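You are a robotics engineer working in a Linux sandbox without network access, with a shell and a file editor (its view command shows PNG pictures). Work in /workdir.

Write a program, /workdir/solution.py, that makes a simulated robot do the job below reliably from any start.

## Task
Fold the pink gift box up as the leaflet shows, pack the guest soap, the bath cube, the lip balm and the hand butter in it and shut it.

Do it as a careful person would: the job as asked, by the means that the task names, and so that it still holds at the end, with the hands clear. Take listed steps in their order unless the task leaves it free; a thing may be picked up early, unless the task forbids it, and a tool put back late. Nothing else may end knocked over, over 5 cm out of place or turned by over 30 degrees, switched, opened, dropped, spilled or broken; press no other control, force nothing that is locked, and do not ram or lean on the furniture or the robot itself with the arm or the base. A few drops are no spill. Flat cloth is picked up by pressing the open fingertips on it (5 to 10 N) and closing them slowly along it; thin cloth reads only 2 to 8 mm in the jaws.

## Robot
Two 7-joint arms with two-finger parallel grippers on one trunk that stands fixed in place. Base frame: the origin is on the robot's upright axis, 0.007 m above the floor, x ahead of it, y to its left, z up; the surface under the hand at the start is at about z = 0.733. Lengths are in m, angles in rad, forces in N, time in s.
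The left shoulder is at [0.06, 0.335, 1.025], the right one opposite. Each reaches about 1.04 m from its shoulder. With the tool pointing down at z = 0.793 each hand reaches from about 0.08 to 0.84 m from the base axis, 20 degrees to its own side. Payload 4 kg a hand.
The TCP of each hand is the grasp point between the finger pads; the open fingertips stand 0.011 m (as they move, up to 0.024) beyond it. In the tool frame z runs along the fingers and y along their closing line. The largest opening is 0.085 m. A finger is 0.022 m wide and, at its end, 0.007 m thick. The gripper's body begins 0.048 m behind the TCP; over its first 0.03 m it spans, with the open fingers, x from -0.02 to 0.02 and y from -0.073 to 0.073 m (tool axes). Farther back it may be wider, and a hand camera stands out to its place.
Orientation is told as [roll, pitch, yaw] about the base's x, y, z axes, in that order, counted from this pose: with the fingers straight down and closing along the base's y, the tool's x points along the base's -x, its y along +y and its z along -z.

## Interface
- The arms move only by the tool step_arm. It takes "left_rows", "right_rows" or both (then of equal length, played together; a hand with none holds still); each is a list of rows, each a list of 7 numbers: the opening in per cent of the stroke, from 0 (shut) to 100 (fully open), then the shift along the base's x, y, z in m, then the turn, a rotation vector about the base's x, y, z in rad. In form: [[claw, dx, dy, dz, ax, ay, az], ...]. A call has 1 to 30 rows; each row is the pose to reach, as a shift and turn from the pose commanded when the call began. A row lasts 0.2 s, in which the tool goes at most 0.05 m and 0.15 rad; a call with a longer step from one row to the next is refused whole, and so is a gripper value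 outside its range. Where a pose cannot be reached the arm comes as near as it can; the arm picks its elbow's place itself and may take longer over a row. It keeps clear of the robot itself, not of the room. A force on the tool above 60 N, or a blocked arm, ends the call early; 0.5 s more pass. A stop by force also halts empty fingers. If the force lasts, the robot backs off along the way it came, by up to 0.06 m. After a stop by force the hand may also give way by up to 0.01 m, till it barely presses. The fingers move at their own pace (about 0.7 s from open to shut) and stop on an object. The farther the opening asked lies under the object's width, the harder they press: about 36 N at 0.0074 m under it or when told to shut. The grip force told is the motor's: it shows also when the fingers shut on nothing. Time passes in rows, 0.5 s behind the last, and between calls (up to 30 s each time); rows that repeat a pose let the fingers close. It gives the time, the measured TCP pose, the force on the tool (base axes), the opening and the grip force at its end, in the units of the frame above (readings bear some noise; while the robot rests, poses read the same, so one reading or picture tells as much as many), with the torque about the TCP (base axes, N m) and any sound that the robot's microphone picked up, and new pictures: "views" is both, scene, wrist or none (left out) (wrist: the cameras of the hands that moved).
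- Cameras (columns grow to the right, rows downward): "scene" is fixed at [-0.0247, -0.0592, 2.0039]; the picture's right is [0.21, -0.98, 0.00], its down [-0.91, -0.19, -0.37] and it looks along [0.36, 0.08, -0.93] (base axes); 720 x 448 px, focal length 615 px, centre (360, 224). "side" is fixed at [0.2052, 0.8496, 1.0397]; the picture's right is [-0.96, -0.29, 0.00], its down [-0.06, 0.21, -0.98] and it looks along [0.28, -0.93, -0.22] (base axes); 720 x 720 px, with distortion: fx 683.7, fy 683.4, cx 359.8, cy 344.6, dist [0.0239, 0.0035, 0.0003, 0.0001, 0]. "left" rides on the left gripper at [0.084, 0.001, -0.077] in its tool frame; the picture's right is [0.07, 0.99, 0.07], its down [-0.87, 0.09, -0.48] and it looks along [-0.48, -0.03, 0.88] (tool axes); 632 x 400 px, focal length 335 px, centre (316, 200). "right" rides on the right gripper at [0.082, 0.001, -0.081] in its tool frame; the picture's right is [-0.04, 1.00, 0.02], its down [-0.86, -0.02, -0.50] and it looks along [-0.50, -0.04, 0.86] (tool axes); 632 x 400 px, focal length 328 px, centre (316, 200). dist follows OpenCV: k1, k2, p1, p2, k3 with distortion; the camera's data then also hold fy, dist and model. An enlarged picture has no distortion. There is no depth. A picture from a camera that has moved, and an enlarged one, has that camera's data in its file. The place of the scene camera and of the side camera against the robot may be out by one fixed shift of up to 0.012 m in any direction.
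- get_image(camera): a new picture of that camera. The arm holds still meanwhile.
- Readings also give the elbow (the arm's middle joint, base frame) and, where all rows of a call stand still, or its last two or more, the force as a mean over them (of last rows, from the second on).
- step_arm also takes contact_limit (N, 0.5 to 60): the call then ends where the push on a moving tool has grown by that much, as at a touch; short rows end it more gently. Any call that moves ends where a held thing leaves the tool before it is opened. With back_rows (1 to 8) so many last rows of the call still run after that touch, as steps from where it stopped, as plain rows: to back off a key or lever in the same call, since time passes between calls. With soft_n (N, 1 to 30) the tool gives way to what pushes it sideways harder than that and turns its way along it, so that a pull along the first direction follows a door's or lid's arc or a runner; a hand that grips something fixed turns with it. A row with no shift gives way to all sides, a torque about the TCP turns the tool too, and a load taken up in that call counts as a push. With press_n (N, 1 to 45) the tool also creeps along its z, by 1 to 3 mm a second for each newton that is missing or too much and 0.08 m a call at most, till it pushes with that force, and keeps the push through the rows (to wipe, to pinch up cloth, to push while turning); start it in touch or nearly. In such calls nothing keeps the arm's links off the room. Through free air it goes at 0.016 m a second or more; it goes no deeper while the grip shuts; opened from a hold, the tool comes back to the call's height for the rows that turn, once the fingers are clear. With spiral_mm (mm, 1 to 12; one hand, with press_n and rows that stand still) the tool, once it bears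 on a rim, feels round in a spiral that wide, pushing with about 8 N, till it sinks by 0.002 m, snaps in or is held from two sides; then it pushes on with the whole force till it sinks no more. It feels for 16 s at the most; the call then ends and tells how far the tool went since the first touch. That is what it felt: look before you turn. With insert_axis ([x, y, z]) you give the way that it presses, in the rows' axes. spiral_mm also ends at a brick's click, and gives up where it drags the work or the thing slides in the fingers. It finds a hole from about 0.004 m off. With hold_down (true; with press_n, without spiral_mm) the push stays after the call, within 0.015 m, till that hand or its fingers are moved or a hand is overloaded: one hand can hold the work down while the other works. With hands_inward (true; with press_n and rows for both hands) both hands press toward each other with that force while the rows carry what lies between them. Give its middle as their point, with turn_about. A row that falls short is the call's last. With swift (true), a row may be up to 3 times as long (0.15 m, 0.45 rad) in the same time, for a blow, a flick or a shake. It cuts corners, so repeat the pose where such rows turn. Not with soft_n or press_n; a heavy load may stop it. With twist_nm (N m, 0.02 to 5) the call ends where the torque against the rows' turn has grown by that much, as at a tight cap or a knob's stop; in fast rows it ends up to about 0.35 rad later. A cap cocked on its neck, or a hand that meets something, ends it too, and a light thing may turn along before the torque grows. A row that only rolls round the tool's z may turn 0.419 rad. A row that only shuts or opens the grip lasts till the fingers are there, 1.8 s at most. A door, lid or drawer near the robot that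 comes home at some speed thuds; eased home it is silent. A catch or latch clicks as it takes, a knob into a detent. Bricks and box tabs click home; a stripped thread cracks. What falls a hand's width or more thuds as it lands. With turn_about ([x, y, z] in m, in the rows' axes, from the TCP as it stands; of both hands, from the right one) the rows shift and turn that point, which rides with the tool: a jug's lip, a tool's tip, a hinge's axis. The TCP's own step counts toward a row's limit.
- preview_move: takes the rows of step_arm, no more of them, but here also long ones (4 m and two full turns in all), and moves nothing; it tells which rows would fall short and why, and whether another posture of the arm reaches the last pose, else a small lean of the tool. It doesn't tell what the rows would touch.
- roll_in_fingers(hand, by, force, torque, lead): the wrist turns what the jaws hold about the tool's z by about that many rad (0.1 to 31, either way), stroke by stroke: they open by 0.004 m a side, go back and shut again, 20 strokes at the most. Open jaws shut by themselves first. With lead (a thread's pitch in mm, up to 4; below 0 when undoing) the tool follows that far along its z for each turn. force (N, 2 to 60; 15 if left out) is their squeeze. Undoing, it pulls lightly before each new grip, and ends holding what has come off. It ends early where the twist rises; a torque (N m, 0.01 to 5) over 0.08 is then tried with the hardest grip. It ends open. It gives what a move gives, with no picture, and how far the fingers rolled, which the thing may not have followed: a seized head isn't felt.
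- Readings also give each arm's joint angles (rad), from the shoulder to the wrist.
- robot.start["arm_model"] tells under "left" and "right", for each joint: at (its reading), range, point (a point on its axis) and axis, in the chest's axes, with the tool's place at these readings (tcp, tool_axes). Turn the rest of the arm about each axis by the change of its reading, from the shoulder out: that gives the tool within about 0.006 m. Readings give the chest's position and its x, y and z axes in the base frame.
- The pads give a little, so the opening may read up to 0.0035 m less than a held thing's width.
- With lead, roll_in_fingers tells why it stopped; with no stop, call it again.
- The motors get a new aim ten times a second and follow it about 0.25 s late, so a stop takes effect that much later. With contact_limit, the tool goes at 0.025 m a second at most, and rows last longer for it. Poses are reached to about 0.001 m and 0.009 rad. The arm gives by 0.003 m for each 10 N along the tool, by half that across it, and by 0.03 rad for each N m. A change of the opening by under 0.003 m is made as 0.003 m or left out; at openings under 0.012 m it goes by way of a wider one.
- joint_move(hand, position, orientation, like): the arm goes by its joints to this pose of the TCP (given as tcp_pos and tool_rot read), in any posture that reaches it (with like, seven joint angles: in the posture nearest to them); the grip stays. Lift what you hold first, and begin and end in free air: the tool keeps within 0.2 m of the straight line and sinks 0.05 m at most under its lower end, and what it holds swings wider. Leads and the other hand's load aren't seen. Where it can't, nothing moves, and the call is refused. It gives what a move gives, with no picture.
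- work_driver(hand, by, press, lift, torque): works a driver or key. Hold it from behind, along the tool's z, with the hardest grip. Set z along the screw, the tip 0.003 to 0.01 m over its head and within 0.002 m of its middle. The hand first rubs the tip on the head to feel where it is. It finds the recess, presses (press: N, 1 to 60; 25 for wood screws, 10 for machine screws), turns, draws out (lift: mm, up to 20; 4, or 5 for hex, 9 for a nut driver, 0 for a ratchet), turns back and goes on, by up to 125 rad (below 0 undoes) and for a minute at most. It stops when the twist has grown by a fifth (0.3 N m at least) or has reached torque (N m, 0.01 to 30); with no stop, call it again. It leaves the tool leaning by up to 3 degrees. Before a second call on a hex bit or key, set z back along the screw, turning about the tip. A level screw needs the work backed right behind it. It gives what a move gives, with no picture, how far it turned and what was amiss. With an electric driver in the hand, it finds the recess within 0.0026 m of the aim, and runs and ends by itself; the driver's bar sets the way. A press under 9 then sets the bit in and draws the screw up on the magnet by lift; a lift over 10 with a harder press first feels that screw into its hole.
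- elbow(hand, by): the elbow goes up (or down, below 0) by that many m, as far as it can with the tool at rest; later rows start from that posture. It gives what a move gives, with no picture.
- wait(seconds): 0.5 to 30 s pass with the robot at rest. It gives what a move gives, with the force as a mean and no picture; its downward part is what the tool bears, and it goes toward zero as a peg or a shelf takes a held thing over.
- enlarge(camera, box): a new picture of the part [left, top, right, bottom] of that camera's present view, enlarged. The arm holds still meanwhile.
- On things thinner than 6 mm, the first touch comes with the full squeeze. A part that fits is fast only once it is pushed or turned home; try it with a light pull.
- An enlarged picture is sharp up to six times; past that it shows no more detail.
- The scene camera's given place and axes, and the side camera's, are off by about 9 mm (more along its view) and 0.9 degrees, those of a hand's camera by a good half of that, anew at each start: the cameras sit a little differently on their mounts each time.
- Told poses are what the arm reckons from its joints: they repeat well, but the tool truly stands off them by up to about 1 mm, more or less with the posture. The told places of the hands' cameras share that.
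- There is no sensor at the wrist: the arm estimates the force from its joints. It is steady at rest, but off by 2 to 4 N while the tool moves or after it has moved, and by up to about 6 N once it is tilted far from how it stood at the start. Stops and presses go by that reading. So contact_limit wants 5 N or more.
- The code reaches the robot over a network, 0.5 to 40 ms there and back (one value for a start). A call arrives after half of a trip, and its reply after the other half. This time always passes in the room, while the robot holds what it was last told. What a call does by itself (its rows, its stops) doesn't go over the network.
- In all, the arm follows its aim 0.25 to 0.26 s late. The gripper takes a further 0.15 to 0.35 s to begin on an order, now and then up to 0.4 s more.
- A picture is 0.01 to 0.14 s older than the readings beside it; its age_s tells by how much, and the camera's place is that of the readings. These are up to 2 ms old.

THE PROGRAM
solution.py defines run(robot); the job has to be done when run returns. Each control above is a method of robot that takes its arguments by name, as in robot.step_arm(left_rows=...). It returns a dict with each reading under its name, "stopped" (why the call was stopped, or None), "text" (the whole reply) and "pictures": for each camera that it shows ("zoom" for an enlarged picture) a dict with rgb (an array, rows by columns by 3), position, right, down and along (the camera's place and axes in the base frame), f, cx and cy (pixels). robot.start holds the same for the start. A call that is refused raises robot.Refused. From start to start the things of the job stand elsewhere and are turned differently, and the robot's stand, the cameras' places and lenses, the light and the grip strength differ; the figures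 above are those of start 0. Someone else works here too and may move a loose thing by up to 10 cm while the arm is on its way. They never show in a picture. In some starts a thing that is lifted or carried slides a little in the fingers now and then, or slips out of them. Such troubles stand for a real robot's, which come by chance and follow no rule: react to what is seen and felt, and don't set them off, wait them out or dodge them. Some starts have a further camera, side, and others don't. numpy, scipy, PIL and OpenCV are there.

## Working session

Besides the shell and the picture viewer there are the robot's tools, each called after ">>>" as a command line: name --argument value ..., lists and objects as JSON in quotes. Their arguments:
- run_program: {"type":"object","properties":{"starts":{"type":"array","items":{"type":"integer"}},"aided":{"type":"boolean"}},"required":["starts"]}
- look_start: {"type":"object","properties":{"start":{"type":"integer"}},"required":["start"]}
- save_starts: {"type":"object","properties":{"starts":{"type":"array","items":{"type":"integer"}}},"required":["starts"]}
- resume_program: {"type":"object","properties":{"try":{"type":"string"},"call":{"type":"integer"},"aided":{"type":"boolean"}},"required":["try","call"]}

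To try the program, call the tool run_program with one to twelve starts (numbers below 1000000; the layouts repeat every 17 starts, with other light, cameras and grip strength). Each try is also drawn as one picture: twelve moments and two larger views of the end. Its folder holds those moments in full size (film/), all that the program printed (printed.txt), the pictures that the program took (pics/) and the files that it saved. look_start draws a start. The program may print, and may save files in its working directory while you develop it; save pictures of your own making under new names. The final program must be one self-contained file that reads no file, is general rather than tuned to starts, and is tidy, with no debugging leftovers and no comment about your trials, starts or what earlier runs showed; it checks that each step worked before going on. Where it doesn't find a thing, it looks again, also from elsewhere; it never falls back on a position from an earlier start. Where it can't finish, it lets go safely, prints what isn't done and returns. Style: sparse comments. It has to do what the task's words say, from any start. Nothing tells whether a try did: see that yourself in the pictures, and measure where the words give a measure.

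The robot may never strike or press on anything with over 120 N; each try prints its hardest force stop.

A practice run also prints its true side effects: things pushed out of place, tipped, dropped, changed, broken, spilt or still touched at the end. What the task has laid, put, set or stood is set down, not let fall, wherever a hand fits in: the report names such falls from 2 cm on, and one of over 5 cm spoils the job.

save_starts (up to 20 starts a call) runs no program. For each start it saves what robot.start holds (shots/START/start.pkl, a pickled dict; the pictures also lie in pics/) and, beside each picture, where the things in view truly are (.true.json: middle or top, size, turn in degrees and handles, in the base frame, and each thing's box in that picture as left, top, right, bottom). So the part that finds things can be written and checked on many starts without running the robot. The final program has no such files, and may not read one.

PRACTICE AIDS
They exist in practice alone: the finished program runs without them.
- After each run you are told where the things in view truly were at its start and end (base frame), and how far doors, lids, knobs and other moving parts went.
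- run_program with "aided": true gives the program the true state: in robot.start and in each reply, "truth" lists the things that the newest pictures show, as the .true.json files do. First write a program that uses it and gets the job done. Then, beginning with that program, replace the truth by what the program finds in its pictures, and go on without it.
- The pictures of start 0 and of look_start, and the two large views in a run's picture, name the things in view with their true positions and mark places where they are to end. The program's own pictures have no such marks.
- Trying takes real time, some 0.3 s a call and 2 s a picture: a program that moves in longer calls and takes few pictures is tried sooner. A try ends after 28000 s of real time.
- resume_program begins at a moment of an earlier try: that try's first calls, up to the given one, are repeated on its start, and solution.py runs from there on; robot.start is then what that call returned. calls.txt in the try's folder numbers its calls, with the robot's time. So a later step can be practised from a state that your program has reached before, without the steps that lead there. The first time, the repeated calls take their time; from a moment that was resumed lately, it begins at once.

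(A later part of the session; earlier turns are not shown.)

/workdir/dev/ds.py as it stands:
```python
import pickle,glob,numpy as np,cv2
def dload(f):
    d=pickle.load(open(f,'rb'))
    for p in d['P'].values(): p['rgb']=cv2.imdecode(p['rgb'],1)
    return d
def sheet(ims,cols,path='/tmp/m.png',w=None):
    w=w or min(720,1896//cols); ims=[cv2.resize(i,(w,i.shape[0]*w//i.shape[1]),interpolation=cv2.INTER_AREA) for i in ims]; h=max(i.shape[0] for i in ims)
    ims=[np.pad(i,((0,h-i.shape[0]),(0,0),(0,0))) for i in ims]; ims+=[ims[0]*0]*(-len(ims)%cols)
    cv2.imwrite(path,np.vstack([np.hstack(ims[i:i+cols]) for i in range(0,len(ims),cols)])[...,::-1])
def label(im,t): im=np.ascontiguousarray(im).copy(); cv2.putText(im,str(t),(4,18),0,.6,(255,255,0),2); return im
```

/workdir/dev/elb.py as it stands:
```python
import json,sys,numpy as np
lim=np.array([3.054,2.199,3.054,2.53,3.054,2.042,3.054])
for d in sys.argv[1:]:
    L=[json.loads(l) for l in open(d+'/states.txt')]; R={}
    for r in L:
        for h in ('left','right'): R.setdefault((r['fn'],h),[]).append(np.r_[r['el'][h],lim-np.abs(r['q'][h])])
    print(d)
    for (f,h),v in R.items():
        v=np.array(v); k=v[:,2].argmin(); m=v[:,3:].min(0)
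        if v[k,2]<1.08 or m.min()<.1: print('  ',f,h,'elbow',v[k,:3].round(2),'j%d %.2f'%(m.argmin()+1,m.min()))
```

>>> run_program --starts '[5,6,11,9,20,17]' --aided true

```text
start 5: the program ran to its end; ended at 551 s after 352 calls; force stops 0; side effects: none; picture: runs/039_start5/film.png
truly, at the start (base frame, m): pink gift box middle [0.489, 0.091, 0.741], turned -42.0 degrees; guest soap middle [0.477, -0.267, 0.753], turned 9.0 degrees; pink gift box inside top [0.492, 0.094, 0.742], turned -42.0 degrees; bath cube middle [0.376, -0.353, 0.754], turned -150.0 degrees; lip balm middle [0.379, -0.269, 0.753], turned -85.0 degrees; hand butter middle [0.492, -0.328, 0.755], turned 161.0 degrees; gift tray middle [0.428, -0.3, 0.745], turned -85.0 degrees; pink gift box front wall middle [0.434, 0.03, 0.741], turned to 0.0 degrees (shut 90.0, open 0.0); pink gift box left front ear middle [0.352, 0.104, 0.741], turned to -0.0 degrees (shut 90.0, open 0.0); pink gift box left outer wall middle [0.4, 0.171, 0.741], turned to -0.0 degrees (shut 90.0, open 0.0); pink gift box back wall middle [0.545, 0.153, 0.741], turned to -0.0 degrees (shut 90.0, open 0.0); pink gift box right front ear middle [0.518, -0.044, 0.741], turned to -0.0 degrees (shut 90.0, open 0.0); pink gift box right outer wall middle [0.579, 0.011, 0.741], turned to -0.0 degrees (shut 90.0, open 0.0); pink gift box left wall top middle [0.375, 0.193, 0.741], turned to 0.0 degrees (shut 90.0, open 0.0); pink gift box left back ear middle [0.461, 0.226, 0.741], turned to 0.0 degrees (shut 90.0, open 0.0); pink gift box right wall top middle [0.603, -0.01, 0.741], turned to 0.0 degrees (shut 90.0, open 0.0)
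truly, at the end (base frame, m): pink gift box middle [0.474, 0.048, 0.741], turned -86.0 degrees; guest soap middle [0.475, -0.26, 0.753], turned 12.0 degrees; pink gift box inside top [0.478, 0.048, 0.742], turned -86.0 degrees; bath cube middle [0.456, 0.01, 0.753], turned 3.0 degrees; lip balm middle [0.401, -0.324, 0.753], turned -85.0 degrees; hand butter middle [0.496, 0.093, 0.754], turned -104.0 degrees; pink gift box right wall top middle [0.479, -0.04, 0.799], turned to 89.8 degrees (shut 90.0, open 0.0); pink gift box left wall top middle [0.468, 0.135, 0.799], turned to 89.0 degrees (shut 90.0, open 0.0); pink gift box right outer wall middle [0.479, -0.043, 0.77], turned to 89.5 degrees (shut 90.0, open 0.0); pink gift box right lid wing middle [0.479, -0.03, 0.775], turned to 93.1 degrees (shut 90.0, open 0.0); pink gift box right inner wall middle [0.479, -0.036, 0.77], turned to 89.5 degrees (shut 90.0, open 0.0); pink gift box right front ear middle [0.449, -0.042, 0.769], turned to 89.5 degrees (shut 90.0, open 0.0); pink gift box right back ear middle [0.509, -0.038, 0.768], turned to 89.5 degrees (shut 90.0, open 0.0); pink gift box left outer wall middle [0.468, 0.139, 0.77], turned to 89.5 degrees (shut 90.0, open 0.0); pink gift box left lid wing middle [0.47, 0.125, 0.775], turned to 94.4 degrees (shut 90.0, open 0.0); pink gift box left inner wall middle [0.469, 0.131, 0.77], turned to 90.3 degrees (shut 90.0, open 0.0)
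truly, parts that move: pink gift box front wall turns from 90 (shut) to 0 (open) degrees: 0 at the start, 0 to 144.8 on the way, 89.3 at the end; pink gift box left front ear turns from 90 (shut) to 0 (open) degrees: -0 at the start, -23.5 to 160.1 on the way, 89.5 at the end; pink gift box left outer wall turns from 90 (shut) to 0 (open) degrees: -0 at the start, -0.1 to 90.4 on the way, 89.5 at the end; pink gift box back wall turns from 90 (shut) to 0 (open) degrees: -0 at the start, -0 to 149.6 on the way, 91.2 at the end; pink gift box right front ear turns from 90 (shut) to 0 (open) degrees: -0 at the start, -23.5 to 158.7 on the way, 89.5 at the end; pink gift box right outer wall turns from 90 (shut) to 0 (open) degrees: -0 at the start, -0 to 90.4 on the way, 89.5 at the end; pink gift box left wall top turns from 90 (shut) to 0 (open) degrees: 0 at the start, 0 to 98.1 on the way, 89 at the end; pink gift box left back ear turns from 90 (shut) to 0 (open) degrees: 0 at the start, -30.1 to 154.7 on the way, 89.5 at the end
[('soap', [307.0, -20.0, 14.0]), ('cube', [37.0, -21.0, 14.0]), ('balm', [366.0, -99.0, 14.0]), ('tter', [-43.0, 25.0, 16.0])] fw=89 lfe=90 low=90 bw=91 rfe=90 row=90 lwt=89 lbe=90 rwt=90 llG=94 riw=90 liw=90 l=91 rbe=90 rlG=93 tf=88

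start 6: the program crashed; ended at 78 s after 41 calls; force stops 0; side effects: gift box back is still touched; picture: runs/039_start6/film.png
truly, at the start (base frame, m): pink gift box middle [0.412, 0.363, 0.749], turned -58.0 degrees; guest soap middle [0.44, -0.006, 0.762], turned 6.0 degrees; pink gift box inside top [0.415, 0.365, 0.751], turned -58.0 degrees; bath cube middle [0.345, -0.067, 0.764], turned -94.0 degrees; lip balm middle [0.347, -0.004, 0.761], turned -88.0 degrees; hand butter middle [0.437, -0.066, 0.763], turned -88.0 degrees; pink gift box back wall middle [0.482, 0.407, 0.749], turned to -0.0 degrees (shut 90.0, open 0.0); pink gift box lid middle [0.551, 0.45, 0.749], turned to -0.0 degrees (shut 90.0, open 0.0); pink gift box right back ear middle [0.54, 0.312, 0.749], turned to 0.0 degrees (shut 90.0, open 0.0); pink gift box right lid wing middle [0.605, 0.365, 0.749], turned to 0.0 degrees (shut 90.0, open 0.0); pink gift box right outer wall middle [0.476, 0.261, 0.749], turned to -0.0 degrees (shut 90.0, open 0.0); pink gift box tuck flap middle [0.617, 0.492, 0.749], turned to -0.0 degrees (shut 90.0, open 0.0); pink gift box left lid wing middle [0.498, 0.536, 0.749], turned to 0.0 degrees (shut 90.0, open 0.0); pink gift box left back ear middle [0.422, 0.5, 0.749], turned to 0.0 degrees (shut 90.0, open 0.0); pink gift box right wall top middle [0.493, 0.234, 0.749], turned to 0.0 degrees (shut 90.0, open 0.0); pink gift box right inner wall middle [0.51, 0.207, 0.749], turned to 0.0 degrees (shut 90.0, open 0.0)
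truly, at the end (base frame, m): pink gift box middle [0.395, 0.319, 0.764], turned -97.0 degrees; guest soap middle [0.44, -0.006, 0.762], turned 6.0 degrees; pink gift box inside top [0.4, 0.318, 0.765], turned -97.0 degrees; bath cube middle [0.345, -0.067, 0.764], turned -94.0 degrees; lip balm middle [0.347, -0.004, 0.761], turned -88.0 degrees; hand butter middle [0.437, -0.066, 0.763], turned -88.0 degrees; pink gift box back wall middle [0.476, 0.309, 0.749], turned to 15.8 degrees (shut 90.0, open 0.0); pink gift box front wall middle [0.317, 0.329, 0.788], turned to 1.2 degrees (shut 90.0, open 0.0); pink gift box lid middle [0.556, 0.299, 0.749], turned to 0.5 degrees (shut 90.0, open 0.0); pink gift box left back ear middle [0.488, 0.419, 0.749], turned to 0.0 degrees (shut 90.0, open 0.0); pink gift box right front ear middle [0.304, 0.218, 0.787], turned to 0.0 degrees (shut 90.0, open 0.0); pink gift box left lid wing middle [0.569, 0.399, 0.749], turned to 0.1 degrees (shut 90.0, open 0.0); pink gift box right back ear middle [0.461, 0.199, 0.749], turned to 0.0 degrees (shut 90.0, open 0.0); pink gift box left outer wall middle [0.41, 0.438, 0.765], turned to 0.8 degrees (shut 90.0, open 0.0); pink gift box right lid wing middle [0.545, 0.199, 0.749], turned to 0.0 degrees (shut 90.0, open 0.0); pink gift box tuck flap middle [0.634, 0.289, 0.75], turned to -0.0 degrees (shut 90.0, open 0.0)
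truly, parts that move: pink gift box back wall turns from 90 (shut) to 0 (open) degrees: -0 at the start, -0 to 40 on the way, 15.8 at the end; pink gift box lid turns from 90 (shut) to 0 (open) degrees: -0 at the start, -0 to 0.5 on the way, 0.5 at the end; pink gift box right back ear turns from 90 (shut) to 0 (open) degrees: 0 at the start, 0 to 0 on the way, 0 at the end; pink gift box right lid wing turns from 90 (shut) to 0 (open) degrees: 0 at the start, 0 to 0 on the way, 0 at the end; pink gift box right outer wall turns from 90 (shut) to 0 (open) degrees: -0 at the start, -0 to -0 on the way, 0 at the end; pink gift box tuck flap turns from 90 (shut) to 0 (open) degrees: -0 at the start, -0 to -0 on the way, -0 at the end; pink gift box left lid wing turns from 90 (shut) to 0 (open) degrees: 0 at the start, 0 to 0.1 on the way, 0.1 at the end; pink gift box left back ear turns from 90 (shut) to 0 (open) degrees: 0 at the start, 0 to 0 on the way, 0 at the end
Traceback (most recent call last):
  File "solution.py", line 712, in run
    j=Dev(robot); j.all()
                  ~~~~~^^
  File "solution.py", line 704, in all
    s.break_back_crease(); s.raise_front_wall(); s.raise_back_wall(); s.fold_sides()
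                           ~~~~~~~~~~~~~~~~~~^^
  File "solution.py", line 330, in raise_front_wall
    self.go('right', under(26, -22), under(25, 8), step=15)
    ~~~~~~~^^^^^^^^^^^^^^^^^^^^^^^^^^^^^^^^^^^^^^^^^^^^^^^^
  File "solution.py", line 230, in go
    self.both(**{hand: aims}, **options)
    ~~~~~~~~~^^^^^^^^^^^^^^^^^^^^^^^^^^^
  File "solution.py", line 236, in both
    raise Failed(f'an arm was stopped: {stop}')
<run_path>.Failed: an arm was stopped: out of reach

start 11: the program ran to its end; ended at 562 s after 356 calls; force stops 0; side effects: none; picture: runs/039_start11/film.png
truly, at the start (base frame, m): pink gift box middle [0.363, 0.053, 0.746], turned -114.0 degrees; guest soap middle [0.418, -0.242, 0.758], turned 14.0 degrees; pink gift box inside top [0.367, 0.052, 0.748], turned -114.0 degrees; bath cube middle [0.334, -0.319, 0.76], turned -86.0 degrees; lip balm middle [0.327, -0.251, 0.757], turned -80.0 degrees; hand butter middle [0.424, -0.306, 0.758], turned -80.0 degrees; pink gift box back wall middle [0.439, 0.019, 0.746], turned to -0.0 degrees (shut 90.0, open 0.0); pink gift box right back ear middle [0.392, -0.082, 0.746], turned to 0.0 degrees (shut 90.0, open 0.0); pink gift box right outer wall middle [0.314, -0.056, 0.746], turned to -0.0 degrees (shut 90.0, open 0.0); pink gift box right wall top middle [0.301, -0.086, 0.746], turned to 0.0 degrees (shut 90.0, open 0.0); pink gift box front wall middle [0.288, 0.087, 0.746], turned to 0.0 degrees (shut 90.0, open 0.0); pink gift box right front ear middle [0.243, -0.015, 0.746], turned to -0.0 degrees (shut 90.0, open 0.0); pink gift box lid middle [0.513, -0.014, 0.746], turned to -0.0 degrees (shut 90.0, open 0.0); pink gift box right lid wing middle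 [0.473, -0.106, 0.746], turned to 0.0 degrees (shut 90.0, open 0.0); pink gift box right inner wall middle [0.288, -0.115, 0.746], turned to 0.0 degrees (shut 90.0, open 0.0); gift tray middle [0.375, -0.277, 0.75], turned -80.0 degrees
truly, at the end (base frame, m): pink gift box middle [0.381, 0.075, 0.746], turned -94.0 degrees; guest soap middle [0.408, 0.042, 0.757], turned 84.0 degrees; pink gift box inside top [0.385, 0.075, 0.748], turned -94.0 degrees; bath cube middle [0.364, 0.043, 0.76], turned -5.0 degrees; lip balm middle [0.328, -0.251, 0.757], turned -80.0 degrees; hand butter middle [0.413, 0.119, 0.758], turned 8.0 degrees; pink gift box right wall top middle [0.376, -0.013, 0.804], turned to 93.1 degrees (shut 90.0, open 0.0); pink gift box left wall top middle [0.387, 0.163, 0.804], turned to 90.5 degrees (shut 90.0, open 0.0); pink gift box right outer wall middle [0.376, -0.016, 0.775], turned to 89.5 degrees (shut 90.0, open 0.0); pink gift box left outer wall middle [0.387, 0.166, 0.775], turned to 89.5 degrees (shut 90.0, open 0.0); pink gift box right lid wing middle [0.377, -0.003, 0.781], turned to 94.4 degrees (shut 90.0, open 0.0); pink gift box right front ear middle [0.345, -0.011, 0.774], turned to 89.5 degrees (shut 90.0, open 0.0); pink gift box right inner wall middle [0.376, -0.009, 0.775], turned to 86.2 degrees (shut 90.0, open 0.0); pink gift box left lid wing middle [0.387, 0.152, 0.781], turned to 96.9 degrees (shut 90.0, open 0.0); pink gift box left inner wall middle [0.387, 0.159, 0.776], turned to 88.8 degrees (shut 90.0, open 0.0); pink gift box left front ear middle [0.356, 0.164, 0.774], turned to 89.5 degrees (shut 90.0, open 0.0)
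truly, parts that move: pink gift box back wall turns from 90 (shut) to 0 (open) degrees: -0 at the start, -0 to 153.4 on the way, 91.1 at the end; pink gift box right back ear turns from 90 (shut) to 0 (open) degrees: 0 at the start, -49.3 to 158.7 on the way, 89.5 at the end; pink gift box right outer wall turns from 90 (shut) to 0 (open) degrees: -0 at the start, -0 to 90.4 on the way, 89.5 at the end; pink gift box right wall top turns from 90 (shut) to 0 (open) degrees: 0 at the start, 0 to 98.7 on the way, 93.1 at the end; pink gift box front wall turns from 90 (shut) to 0 (open) degrees: 0 at the start, 0 to 147.1 on the way, 89.3 at the end; pink gift box right front ear turns from 90 (shut) to 0 (open) degrees: -0 at the start, -28.4 to 159.3 on the way, 89.5 at the end; pink gift box lid turns from 90 (shut) to 0 (open) degrees: -0 at the start, -3.5 to 91.4 on the way, 91.3 at the end; pink gift box right lid wing turns from 90 (shut) to 0 (open) degrees: 0 at the start, -11.4 to 164.5 on the way, 94.4 at the end
[('soap', [31.0, 29.0, 12.0]), ('cube', [33.0, -15.0, 16.0]), ('balm', [329.0, -30.0, 12.0]), ('tter', [-46.0, 29.0, 14.0])] bw=91 rbe=90 row=90 rwt=93 fw=89 rfe=90 l=91 rlG=94 riw=86 tf=88 lfe=90 lwt=90 liw=89 low=90 lbe=90 llG=97

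start 9: the program crashed; ended at 62 s after 41 calls; force stops 0; side effects: gift box back is still touched; picture: runs/039_start9/film.png
truly, at the start (base frame, m): pink gift box middle [0.396, 0.293, 0.744], turned -102.0 degrees; guest soap middle [0.421, -0.048, 0.756], turned -2.0 degrees; pink gift box inside top [0.4, 0.292, 0.745], turned -102.0 degrees; bath cube middle [0.321, -0.1, 0.758], turned -102.0 degrees; lip balm middle [0.333, -0.033, 0.755], turned -96.0 degrees; hand butter middle [0.41, -0.111, 0.757], turned -96.0 degrees; gift tray middle [0.372, -0.071, 0.749], turned -96.0 degrees; pink gift box back wall middle [0.478, 0.276, 0.744], turned to -0.0 degrees (shut 90.0, open 0.0); pink gift box lid middle [0.557, 0.259, 0.744], turned to -0.0 degrees (shut 90.0, open 0.0); pink gift box left back ear middle [0.499, 0.385, 0.744], turned to 0.0 degrees (shut 90.0, open 0.0); pink gift box right back ear middle [0.453, 0.167, 0.744], turned to 0.0 degrees (shut 90.0, open 0.0); pink gift box left outer wall middle [0.421, 0.41, 0.744], turned to -0.0 degrees (shut 90.0, open 0.0); pink gift box left lid wing middle [0.578, 0.358, 0.744], turned to 0.0 degrees (shut 90.0, open 0.0); pink gift box right outer wall middle [0.372, 0.175, 0.744], turned to -0.0 degrees (shut 90.0, open 0.0); pink gift box right lid wing middle [0.537, 0.16, 0.744], turned to 0.0 degrees (shut 90.0, open 0.0); pink gift box front wall middle [0.315, 0.31, 0.744], turned to 0.0 degrees (shut 90.0, open 0.0)
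truly, at the end (base frame, m): pink gift box middle [0.385, 0.285, 0.76], turned -98.0 degrees; guest soap middle [0.421, -0.048, 0.756], turned -2.0 degrees; pink gift box inside top [0.389, 0.284, 0.76], turned -98.0 degrees; bath cube middle [0.321, -0.1, 0.758], turned -102.0 degrees; lip balm middle [0.333, -0.033, 0.755], turned -96.0 degrees; hand butter middle [0.41, -0.111, 0.757], turned -96.0 degrees; pink gift box back wall middle [0.465, 0.273, 0.744], turned to 16.4 degrees (shut 90.0, open 0.0); pink gift box front wall middle [0.307, 0.296, 0.784], turned to 1.3 degrees (shut 90.0, open 0.0); pink gift box lid middle [0.545, 0.261, 0.744], turned to 0.5 degrees (shut 90.0, open 0.0); pink gift box left back ear middle [0.48, 0.383, 0.744], turned to 0.0 degrees (shut 90.0, open 0.0); pink gift box right front ear middle [0.291, 0.186, 0.784], turned to 0.0 degrees (shut 90.0, open 0.0); pink gift box left lid wing middle [0.561, 0.36, 0.744], turned to 0.1 degrees (shut 90.0, open 0.0); pink gift box right back ear middle [0.447, 0.163, 0.744], turned to 0.0 degrees (shut 90.0, open 0.0); pink gift box left outer wall middle [0.403, 0.403, 0.76], turned to 1.0 degrees (shut 90.0, open 0.0); pink gift box right lid wing middle [0.531, 0.161, 0.744], turned to 0.1 degrees (shut 90.0, open 0.0); pink gift box left front ear middle [0.324, 0.406, 0.784], turned to 0.0 degrees (shut 90.0, open 0.0)
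truly, parts that move: pink gift box back wall turns from 90 (shut) to 0 (open) degrees: -0 at the start, -0 to 40.2 on the way, 16.4 at the end; pink gift box lid turns from 90 (shut) to 0 (open) degrees: -0 at the start, -0 to 0.5 on the way, 0.5 at the end; pink gift box left back ear turns from 90 (shut) to 0 (open) degrees: 0 at the start, 0 to 0 on the way, 0 at the end; pink gift box right back ear turns from 90 (shut) to 0 (open) degrees: 0 at the start, 0 to 0 on the way, 0 at the end; pink gift box left outer wall turns from 90 (shut) to 0 (open) degrees: -0 at the start, -0 to 1 on the way, 1 at the end; pink gift box left lid wing turns from 90 (shut) to 0 (open) degrees: 0 at the start, 0 to 0.1 on the way, 0.1 at the end; pink gift box right outer wall turns from 90 (shut) to 0 (open) degrees: -0 at the start, -0 to -0 on the way, 0 at the end; pink gift box right lid wing turns from 90 (shut) to 0 (open) degrees: 0 at the start, 0 to 0.1 on the way, 0.1 at the end
Traceback (most recent call last):
  File "solution.py", line 712, in run
    j=Dev(robot); j.all()
                  ~~~~~^^
  File "solution.py", line 704, in all
    s.break_back_crease(); s.raise_front_wall(); s.raise_back_wall(); s.fold_sides()
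                           ~~~~~~~~~~~~~~~~~~^^
  File "solution.py", line 330, in raise_front_wall
    self.go('right', under(26, -22), under(25, 8), step=15)
    ~~~~~~~^^^^^^^^^^^^^^^^^^^^^^^^^^^^^^^^^^^^^^^^^^^^^^^^
  File "solution.py", line 230, in go
    self.both(**{hand: aims}, **options)
    ~~~~~~~~~^^^^^^^^^^^^^^^^^^^^^^^^^^^
  File "solution.py", line 236, in both
    raise Failed(f'an arm was stopped: {stop}')
<run_path>.Failed: an arm was stopped: out of reach

start 20: the program crashed; ended at 79 s after 43 calls; force stops 1, the hardest at 60 N; side effects: gift box is still touched; gift box front is still touched; picture: runs/039_start20/film.png
truly, at the start (base frame, m): pink gift box middle [0.373, 0.164, 0.744], turned -39.0 degrees; guest soap middle [0.397, -0.187, 0.757], turned -8.0 degrees; pink gift box inside top [0.376, 0.167, 0.746], turned -39.0 degrees; bath cube middle [0.281, -0.23, 0.758], turned -108.0 degrees; lip balm middle [0.302, -0.161, 0.756], turned -102.0 degrees; hand butter middle [0.378, -0.253, 0.758], turned -102.0 degrees; pink gift box right back ear middle [0.511, 0.158, 0.744], turned to 0.0 degrees (shut 90.0, open 0.0); pink gift box right wall top middle [0.492, 0.068, 0.744], turned to 0.0 degrees (shut 90.0, open 0.0); pink gift box right inner wall middle [0.517, 0.048, 0.744], turned to 0.0 degrees (shut 90.0, open 0.0); pink gift box right outer wall middle [0.467, 0.088, 0.744], turned to -0.0 degrees (shut 90.0, open 0.0); leaflet middle [0.749, 0.03, 0.876], turned -98.0 degrees; pink gift box right lid wing middle [0.555, 0.229, 0.744], turned to 0.0 degrees (shut 90.0, open 0.0); pink gift box right front ear middle [0.408, 0.031, 0.744], turned to -0.0 degrees (shut 90.0, open 0.0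); pink gift box back wall middle [0.426, 0.229, 0.744], turned to -0.0 degrees (shut 90.0, open 0.0); pink gift box lid middle [0.477, 0.292, 0.744], turned to -0.0 degrees (shut 90.0, open 0.0); pink gift box front wall middle [0.321, 0.1, 0.744], turned to 0.0 degrees (shut 90.0, open 0.0)
truly, at the end (base frame, m): pink gift box middle [0.394, 0.15, 0.746], turned -79.0 degrees; guest soap middle [0.397, -0.187, 0.757], turned -8.0 degrees; pink gift box inside top [0.398, 0.151, 0.748], turned -79.0 degrees; bath cube middle [0.281, -0.23, 0.758], turned -108.0 degrees; lip balm middle [0.302, -0.161, 0.756], turned -102.0 degrees; hand butter middle [0.378, -0.253, 0.758], turned -102.0 degrees; pink gift box front wall middle [0.315, 0.134, 0.76], turned to 20.7 degrees (shut 90.0, open 0.0); pink gift box left outer wall middle [0.37, 0.268, 0.747], turned to 0.7 degrees (shut 90.0, open 0.0); pink gift box back wall middle [0.475, 0.166, 0.751], turned to 15.6 degrees (shut 90.0, open 0.0); pink gift box right front ear middle [0.338, 0.026, 0.759], turned to 0.0 degrees (shut 90.0, open 0.0); pink gift box left back ear middle [0.451, 0.275, 0.751], turned to 0.1 degrees (shut 90.0, open 0.0); pink gift box left wall top middle [0.364, 0.3, 0.747], turned to 0.4 degrees (shut 90.0, open 0.0); pink gift box left front ear middle [0.294, 0.244, 0.759], turned to 0.0 degrees (shut 90.0, open 0.0); pink gift box left inner wall middle [0.358, 0.331, 0.748], turned to 0.0 degrees (shut 90.0, open 0.0); pink gift box right outer wall middle [0.417, 0.033, 0.747], turned to 0.6 degrees (shut 90.0, open 0.0); pink gift box lid middle [0.552, 0.182, 0.77], turned to 0.2 degrees (shut 90.0, open 0.0)
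truly, parts that move: pink gift box right back ear turns from 90 (shut) to 0 (open) degrees: 0 at the start, 0 to 0 on the way, 0 at the end; pink gift box right wall top turns from 90 (shut) to 0 (open) degrees: 0 at the start, 0 to 0.2 on the way, 0.2 at the end; pink gift box right inner wall turns from 90 (shut) to 0 (open) degrees: 0 at the start, 0 to 0 on the way, -0 at the end; pink gift box right outer wall turns from 90 (shut) to 0 (open) degrees: -0 at the start, -0 to 1.1 on the way, 0.6 at the end; pink gift box right lid wing turns from 90 (shut) to 0 (open) degrees: 0 at the start, 0 to 0.1 on the way, 0.1 at the end; pink gift box right front ear turns from 90 (shut) to 0 (open) degrees: -0 at the start, -0 to -0 on the way, 0 at the end; pink gift box back wall turns from 90 (shut) to 0 (open) degrees: -0 at the start, -0 to 39.6 on the way, 15.6 at the end; pink gift box lid turns from 90 (shut) to 0 (open) degrees: -0 at the start, -0 to 0.5 on the way, 0.2 at the end
Traceback (most recent call last):
  File "solution.py", line 712, in run
    j=Dev(robot); j.all()
                  ~~~~~^^
  File "solution.py", line 704, in all
    s.break_back_crease(); s.raise_front_wall(); s.raise_back_wall(); s.fold_sides()
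                           ~~~~~~~~~~~~~~~~~~^^
  File "solution.py", line 332, in raise_front_wall
    self.press('left', 30, 15, 28, step=6)
    ~~~~~~~~~~^^^^^^^^^^^^^^^^^^^^^^^^^^^^
  File "solution.py", line 245, in press
    self.go(hand, self.at(hand, x, y, CARD + 2.5 - .42 * force, out, back), step=step)
    ~~~~~~~^^^^^^^^^^^^^^^^^^^^^^^^^^^^^^^^^^^^^^^^^^^^^^^^^^^^^^^^^^^^^^^^^^^^^^^^^^^
  File "solution.py", line 230, in go
    self.both(**{hand: aims}, **options)
    ~~~~~~~~~^^^^^^^^^^^^^^^^^^^^^^^^^^^
  File "solution.py", line 236, in both
    raise Failed(f'an arm was stopped: {stop}')
<run_path>.Failed: an arm was stopped: stopped in row 8 (left hand): the force on the tool passed its limit at 60 N (the readings are from after the stop); the commanded pose is now the measured one

start 17: the program crashed; ended at 434 s after 288 calls; force stops 0; side effects: gift box front is still touched; picture: runs/039_start17/film.png
truly, at the start (base frame, m): pink gift box middle [0.401, 0.168, 0.735], turned -143.0 degrees; guest soap middle [0.443, -0.129, 0.747], turned 4.0 degrees; pink gift box inside top [0.404, 0.165, 0.736], turned -143.0 degrees; bath cube middle [0.348, -0.189, 0.749], turned -96.0 degrees; lip balm middle [0.353, -0.122, 0.747], turned -90.0 degrees; hand butter middle [0.437, -0.191, 0.748], turned -90.0 degrees; gift tray middle [0.395, -0.156, 0.739], turned -90.0 degrees; pink gift box left outer wall middle [0.497, 0.241, 0.735], turned to -0.0 degrees (shut 90.0, open 0.0); pink gift box left wall top middle [0.522, 0.261, 0.735], turned to 0.0 degrees (shut 90.0, open 0.0); pink gift box left inner wall middle [0.548, 0.28, 0.735], turned to 0.0 degrees (shut 90.0, open 0.0); pink gift box left front ear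 middle [0.44, 0.3, 0.735], turned to -0.0 degrees (shut 90.0, open 0.0); pink gift box left back ear middle [0.539, 0.171, 0.735], turned to 0.0 degrees (shut 90.0, open 0.0); pink gift box front wall middle [0.351, 0.233, 0.735], turned to 0.0 degrees (shut 90.0, open 0.0); pink gift box back wall middle [0.452, 0.102, 0.735], turned to -0.0 degrees (shut 90.0, open 0.0); pink gift box left lid wing middle [0.582, 0.098, 0.735], turned to 0.0 degrees (shut 90.0, open 0.0); pink gift box right lid wing middle [0.422, -0.024, 0.735], turned to 0.0 degrees (shut 90.0, open 0.0)
truly, at the end (base frame, m): pink gift box middle [0.39, 0.204, 0.735], turned -98.0 degrees; guest soap middle [0.41, 0.168, 0.746], turned 80.0 degrees; pink gift box inside top [0.394, 0.204, 0.736], turned -98.0 degrees; bath cube middle [0.367, 0.172, 0.748], turned -10.0 degrees; lip balm middle [0.378, 0.245, 0.746], turned -8.0 degrees; hand butter middle [0.422, 0.24, 0.747], turned -8.0 degrees; pink gift box left front ear middle [0.373, 0.295, 0.763], turned to 89.5 degrees (shut 90.0, open 0.0); pink gift box front wall middle [0.336, 0.212, 0.764], turned to 89.9 degrees (shut 90.0, open 0.0); pink gift box left wall top middle [0.403, 0.291, 0.793], turned to 91.1 degrees (shut 90.0, open 0.0); pink gift box left inner wall middle [0.402, 0.287, 0.764], turned to 88.2 degrees (shut 90.0, open 0.0); pink gift box left outer wall middle [0.403, 0.294, 0.764], turned to 89.5 degrees (shut 90.0, open 0.0); pink gift box left back ear middle [0.433, 0.286, 0.763], turned to 89.5 degrees (shut 90.0, open 0.0); pink gift box right lid wing middle [0.429, 0.096, 0.846], turned to 0.1 degrees (shut 90.0, open 0.0); pink gift box back wall middle [0.443, 0.196, 0.764], turned to 89.3 degrees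 (shut 90.0, open 0.0); pink gift box left lid wing middle [0.458, 0.296, 0.846], turned to 0.1 degrees (shut 90.0, open 0.0); pink gift box lid middle [0.444, 0.196, 0.845], turned to 0.9 degrees (shut 90.0, open 0.0)
truly, parts that move: pink gift box left outer wall turns from 90 (shut) to 0 (open) degrees: -0 at the start, -0.1 to 90.4 on the way, 89.5 at the end; pink gift box left wall top turns from 90 (shut) to 0 (open) degrees: 0 at the start, 0 to 98.1 on the way, 91.1 at the end; pink gift box left inner wall turns from 90 (shut) to 0 (open) degrees: 0 at the start, 0 to 109 on the way, 88.2 at the end; pink gift box left front ear turns from 90 (shut) to 0 (open) degrees: -0 at the start, -27.9 to 158.3 on the way, 89.5 at the end; pink gift box left back ear turns from 90 (shut) to 0 (open) degrees: 0 at the start, -42.5 to 155.7 on the way, 89.5 at the end; pink gift box front wall turns from 90 (shut) to 0 (open) degrees: 0 at the start, 0 to 146.3 on the way, 89.9 at the end; pink gift box back wall turns from 90 (shut) to 0 (open) degrees: -0 at the start, -0 to 152.4 on the way, 89.3 at the end; pink gift box left lid wing turns from 90 (shut) to 0 (open) degrees: 0 at the start, 0 to 0.1 on the way, 0.1 at the end
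Traceback (most recent call last):
  File "solution.py", line 712, in run
    j=Dev(robot); j.all()
                  ~~~~~^^
  File "solution.py", line 705, in all
    s.rest()
    ~~~~~~^^
  File "solution.py", line 708, in rest
    s.full(); s.shut(); s.full()
              ~~~~~~^^
  File "solution.py", line 587, in shut
    self.fold_tuck_flap()
    ~~~~~~~~~~~~~~~~~~~^^
  File "solution.py", line 529, in fold_tuck_flap
    self.go('right', self.at('right', 170, 20, 200, 70, 0, 200, 40), grip(0, 40, 150))
    ~~~~~~~^^^^^^^^^^^^^^^^^^^^^^^^^^^^^^^^^^^^^^^^^^^^^^^^^^^^^^^^^^^^^^^^^^^^^^^^^^^
  File "solution.py", line 230, in go
    self.both(**{hand: aims}, **options)
    ~~~~~~~~~^^^^^^^^^^^^^^^^^^^^^^^^^^^
  File "solution.py", line 236, in both
    raise Failed(f'an arm was stopped: {stop}')
<run_path>.Failed: an arm was stopped: stopped in row 23 (right hand): the arm was blocked (upper arm on something outside); the commanded pose is now the measured one
```

```bash
cd /workdir/runs; for s in 6 9; do grep -E "target|felt|reach" 039_start$s/log.txt | cut -c1-260; done; echo; tail -12 039_start20/log.txt | cut -c1-150; echo; tail -3 039_start17/log.txt | cut -c1-200; python3 ../dev/elb.py 039_start{5,11,17}; grep -h felt 039_*/log.txt | tr '\n' ' '; grep " pack" 039_start5/log.txt | head -20 | cut -c1-140;  grep " pack" 039_start11/log.txt | cut -c1-140
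```

```text
target [387.   319.25] -99 27.844428728447042
felt -0.8527931723676829
78.5 t_wall box[-1 6 15 0 16] right hand out of reach, approached as far as the arm can: row 2 (row 2: the arm would meet the robot's body; short by 0.006 m and 0.017 rad)
target [372. 282.] -96 48.720377889729946
felt 0.12102664219332837
61.7 t_wall box[0 5 17 1 17] right hand out of reach, approached as far as the arm can: row 2 (row 2: the arm would meet the robot's body; short by 0.003 m and 0.0 rad)

31.6 _blank box[-3 18 2 13 0]
felt -0.9297422108102182
58.8 touch stopped in row 6 (right hand): the force on the tool changed by as much as was asked; the commanded pose now lies on the row's line, as far
60.6 crease Le[0 -0 9]F[-2 -4 21]
62.1 crease Re[-0 -7 1]F[-3 -10 3] box[0 2 0 0 0]
64.8 crease Re[-0 -7 2]F[1 -10 9] box[-0 16 36 1 40] bw=40 fw=9
67.8 crease box[-0 16 36 1 40]
69.9 crease box[0 6 16 1 16] bw=16 fw=1
72.6 crease box[0 6 16 1 16]
75.2 t_wall box[0 6 16 1 16]
76.9 t_wall box[-0 3 16 0 16]
79.3 t_wall box[-0 4 2 1 2] fw=21 stops so far: 1, the hardest at 60 N stopped in row 8 (left hand): the force on the tool passed its limit at 60 N (t

339.1 _sides box[-4 -1 1 0 0]
350.5 pack bw=89
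433.9 k_flap the right upper arm leant on something, up to 64 N hardest press of base, trunk or arm so far: 62 N stops so far: 1 stopped in row 23 (right hand): the arm was blocked (upper arm on somet
039_start5
   touch left elbow [0.41 0.41 1.24] j7 0.08
   break_back_crease left elbow [0.43 0.44 1.2 ] j7 0.08
   feel_table left elbow [0.41 0.41 1.24] j7 0.08
   raise_back_wall right elbow [ 0.48 -0.4   1.02] j4 0.56
   fold_back_ear left elbow [0.34 0.64 1.03] j7 0.26
   fold_back_ear right elbow [ 0.41 -0.56  1.01] j7 0.29
   lift_side right elbow [ 0.32 -0.66  1.06] j7 0.47
   fold_tuck_flap right elbow [ 0.37 -0.61  0.94] j2 0.41
   fold_wing right elbow [ 0.4  -0.57  1.06] j4 0.58
   hold_box left elbow [0.23 0.7  0.94] j2 0.41
   lower_lid left elbow [0.23 0.7  0.94] j2 0.41
   tuck_lid_in left elbow [0.23 0.7  0.94] j2 0.41
039_start11
   touch left elbow [0.39 0.45 1.25] j7 0.09
   break_back_crease left elbow [0.41 0.48 1.21] j7 0.09
   feel_table left elbow [0.39 0.45 1.25] j7 0.09
   raise_back_wall right elbow [ 0.41 -0.56  1.06] j4 0.06
   pinch_front_wall right elbow [ 0.38 -0.6   1.07] j4 0.24
   fold_back_ear left elbow [0.32 0.66 1.01] j4 0.17
   fold_back_ear right elbow [ 0.37 -0.61  1.03] j4 0.01
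   lift_side left elbow [0.18 0.73 1.06] j4 0.16
   pack right elbow [ 0.38 -0.6   1.07] j4 0.18
   fold_tuck_flap right elbow [ 0.24 -0.67  0.86] j2 0.21
   hold_box left elbow [0.2  0.72 0.96] j2 0.46
   lower_lid left elbow [0.2  0.72 0.96] j2 0.46
   tuck_lid_in left elbow [0.2  0.72 0.96] j2 0.46
039_start17
   raise_front_wall left elbow [0.2  0.73 1.03] j7 0.10
   overfold_wall left elbow [0.2  0.73 1.03] j7 0.09
   raise_back_wall left elbow [0.2  0.73 1.03] j7 0.10
   raise_back_wall right elbow [ 0.45 -0.48  1.05] j4 0.23
   fold_back_ear left elbow [0.17 0.73 0.94] j7 0.08
   fold_back_ear right elbow [ 0.47 -0.41  1.04] j4 0.20
   lift_side left elbow [0.16 0.74 0.97] j7 0.01
   lift_side right elbow [ 0.44 -0.5   1.07] j4 0.09
   crease_side left elbow [0.17 0.74 0.99] j7 0.17
   roll_side left elbow [0.2  0.73 1.02] j4 0.26
   pack right elbow [ 0.36 -0.62  1.05] j4 0.28
   fold_tuck_flap right elbow [ 0.34 -0.55  0.8 ] j2 0.05
felt -0.5952874109191271 felt -0.5491010746276288 felt -0.9297422108102182 felt -0.5298448125545292 felt -0.8527931723676829 felt 0.12102664219332837 342.5 pack Re[-2 0 8]F[-0 0 0]
344.4 pack Re[-3 1 9]F[0 -1 -1]
345.7 pack Re[-2 0 8]F[-1 -1 -1]
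347.2 pack Re[-2 0 9]F[-1 -1 -2]
351.5 pack bw=89
348.0 pack Re[-2 1 6]F[0 -1 -0]
349.9 pack Re[-3 2 6]F[-0 0 0]
351.3 pack Re[-2 1 5]F[0 -0 -0]
352.8 pack Re[-3 1 7]F[0 0 -1]
356.3 pack Re[-3 1 5]F[1 -1 -1] bw=89
357.6 pack Re[-3 1 6]F[-0 -0 -1]
358.7 pack Re[-3 1 7]F[-0 0 0]
360.0 pack Re[-3 2 6]F[-0 -0 0]
361.1 pack Re[-3 1 6]F[1 -1 -0]
362.2 pack Re[-3 1 7]F[2 -1 -1]
366.7 pack Re[-3 1 6]F[-2 -1 -2]
368.4 pack Re[-3 0 6]F[0 -2 -1]
370.4 pack Re[-3 1 6]F[1 -1 0]
371.7 pack Re[-3 0 6]F[0 -0 1]
373.2 pack Re[-3 1 6]F[1 -1 0]
377.1 pack Re[-3 0 5]F[0 0 -2]
378.4 pack Re[-3 0 6]F[1 -0 -0]
379.5 pack Re[-3 1 6]F[1 0 3]
380.8 pack Re[-3 1 6]F[2 0 1]
381.9 pack Re[-4 1 6]F[1 -0 0]
383.3 pack Re[-4 1 6]F[0 0 -1]
386.9 pack Re[-3 1 6]F[-0 -1 -1]
388.7 pack Re[-3 0 6]F[0 -1 -1]
390.8 pack Re[-3 1 6]F[0 0 0]
392.1 pack Re[-3 1 6]F[0 1 1]
393.6 pack Re[-2 1 6]F[1 0 2]
397.9 pack Re[-3 1 6]F[1 -0 -0]
399.4 pack Re[-3 0 6]F[-0 -1 -2]
400.5 pack Re[-3 1 6]F[-1 -2 -2]
402.2 pack Re[-3 1 6]F[-0 -1 -1]
403.5 pack Re[-3 1 5]F[-0 -1 -2]
404.4 pack Re[-3 0 7]F[1 -1 -2]
408.0 pack Re[-3 1 6]F[-0 -1 -2]
409.8 pack Re[-3 0 6]F[1 -3 -2]
411.9 pack Re[-3 0 6]F[-1 -0 -0]
413.4 pack Re[-3 0 6]F[-0 0 -1]
414.9 pack Re[-3 1 6]F[0 -0 0]
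419.3 pack Re[-3 1 6]F[1 -2 -2]
420.7 pack Re[-3 0 6]F[-1 0 -1]
421.8 pack Re[-3 1 6]F[-1 1 0]
423.5 pack Re[-3 1 6]F[-1 0 0]
424.6 pack Re[-3 1 6]F[0 -0 -3]
425.5 pack Re[-3 1 6]F[-0 0 -1]
429.1 pack Re[-3 1 6]F[0 -2 -1]
```

```bash
cd /workdir/runs; grep -n -B6 "felt" 039_start20/log.txt | cut -c1-170; tail -4 039_start20/states.txt | python3 -c "
import sys,json,numpy as np
for l in sys.stdin:
    r=json.loads(l); print(r['t'],r['q']['left'],r['el'],np.round(r['aim']['left']),np.round(r['aim']['right']),np.round(r['origin']))"; ls 039_start20/film; cd ../dev; python3 - <<'E'
from ds import *
fs=sorted(glob.glob('/workdir/runs/039_start20/film/*'))
ims=[cv2.imread(f)[...,::-1] for f in fs[-3:]]
sheet(ims,3,w=560)
E
```

```text
4-19.7 _blank box[-17 0 -0 54 0]
5-20.6 _blank box[-17 0 -0 54 0]
6-23.4 touch box[-17 0 -0 54 0] stopped in row 11 (left hand): the force on the tool changed by as much as was asked; the commanded pose now lies on the row's line, as fa
7-26.1 touch box[-17 0 -0 54 0] stopped in row 11 (right hand): the force on the tool changed by as much as was asked; the commanded pose now lies on the row's line, as f
8-29.4 _blank Le[-0 -8 9]F[0 -13 24] Re[-1 8 9]F[-1 6 15] box[-4 17 1 14 0]
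9-31.6 _blank box[-3 18 2 13 0]
10:felt -0.9297422108102182
72.6 [-0.665, 1.121, -0.956, 1.922, 0.456, 0.473, 2.63] {'left': [0.3511, 0.569, 1.2131], 'right': [0.0588, -0.0859, 1.367]} [473. 164. 739.   2.  36.  10.   0.] [ 272.   98.  812.  -15.   -3. -170.    0.] [390. 149. 742.]
75.2 [-0.665, 1.121, -0.956, 1.923, 0.456, 0.473, 2.63] {'left': [0.3511, 0.569, 1.2131], 'right': [0.055, -0.0371, 1.326]} [473. 164. 739.   2.  36.  10.   0.] [ 292.  101.  748.  -22.   -4. -170.    0.] [390. 149. 742.]
76.9 [-0.777, 0.904, -0.944, 2.293, 0.518, 0.169, 2.55] {'left': [0.288, 0.565, 1.289], 'right': [0.0549, -0.037, 1.327]} [400. 181. 782.  -6.  34.  10.   0.] [ 292.  101.  748.  -22.   -4. -170.    0.] [390. 149. 742.]
79.3 [-0.714, 0.97, -0.827, 2.3, 0.578, 0.065, 2.559] {'left': [0.3159, 0.561, 1.266], 'right': [0.054, -0.036, 1.3259]} [400. 181. 749.  -6.  35.  10.   0.] [ 292.  101.  748.  -22.   -4. -170.    0.] [390. 149. 742.]
00_0s.png
01_12s.png
02_17s.png
03_23s.png
04_29s.png
05_32s.png
06_46s.png
07_53s.png
08_59s.png
09_65s.png
10_75s.png
11_79s.png
```

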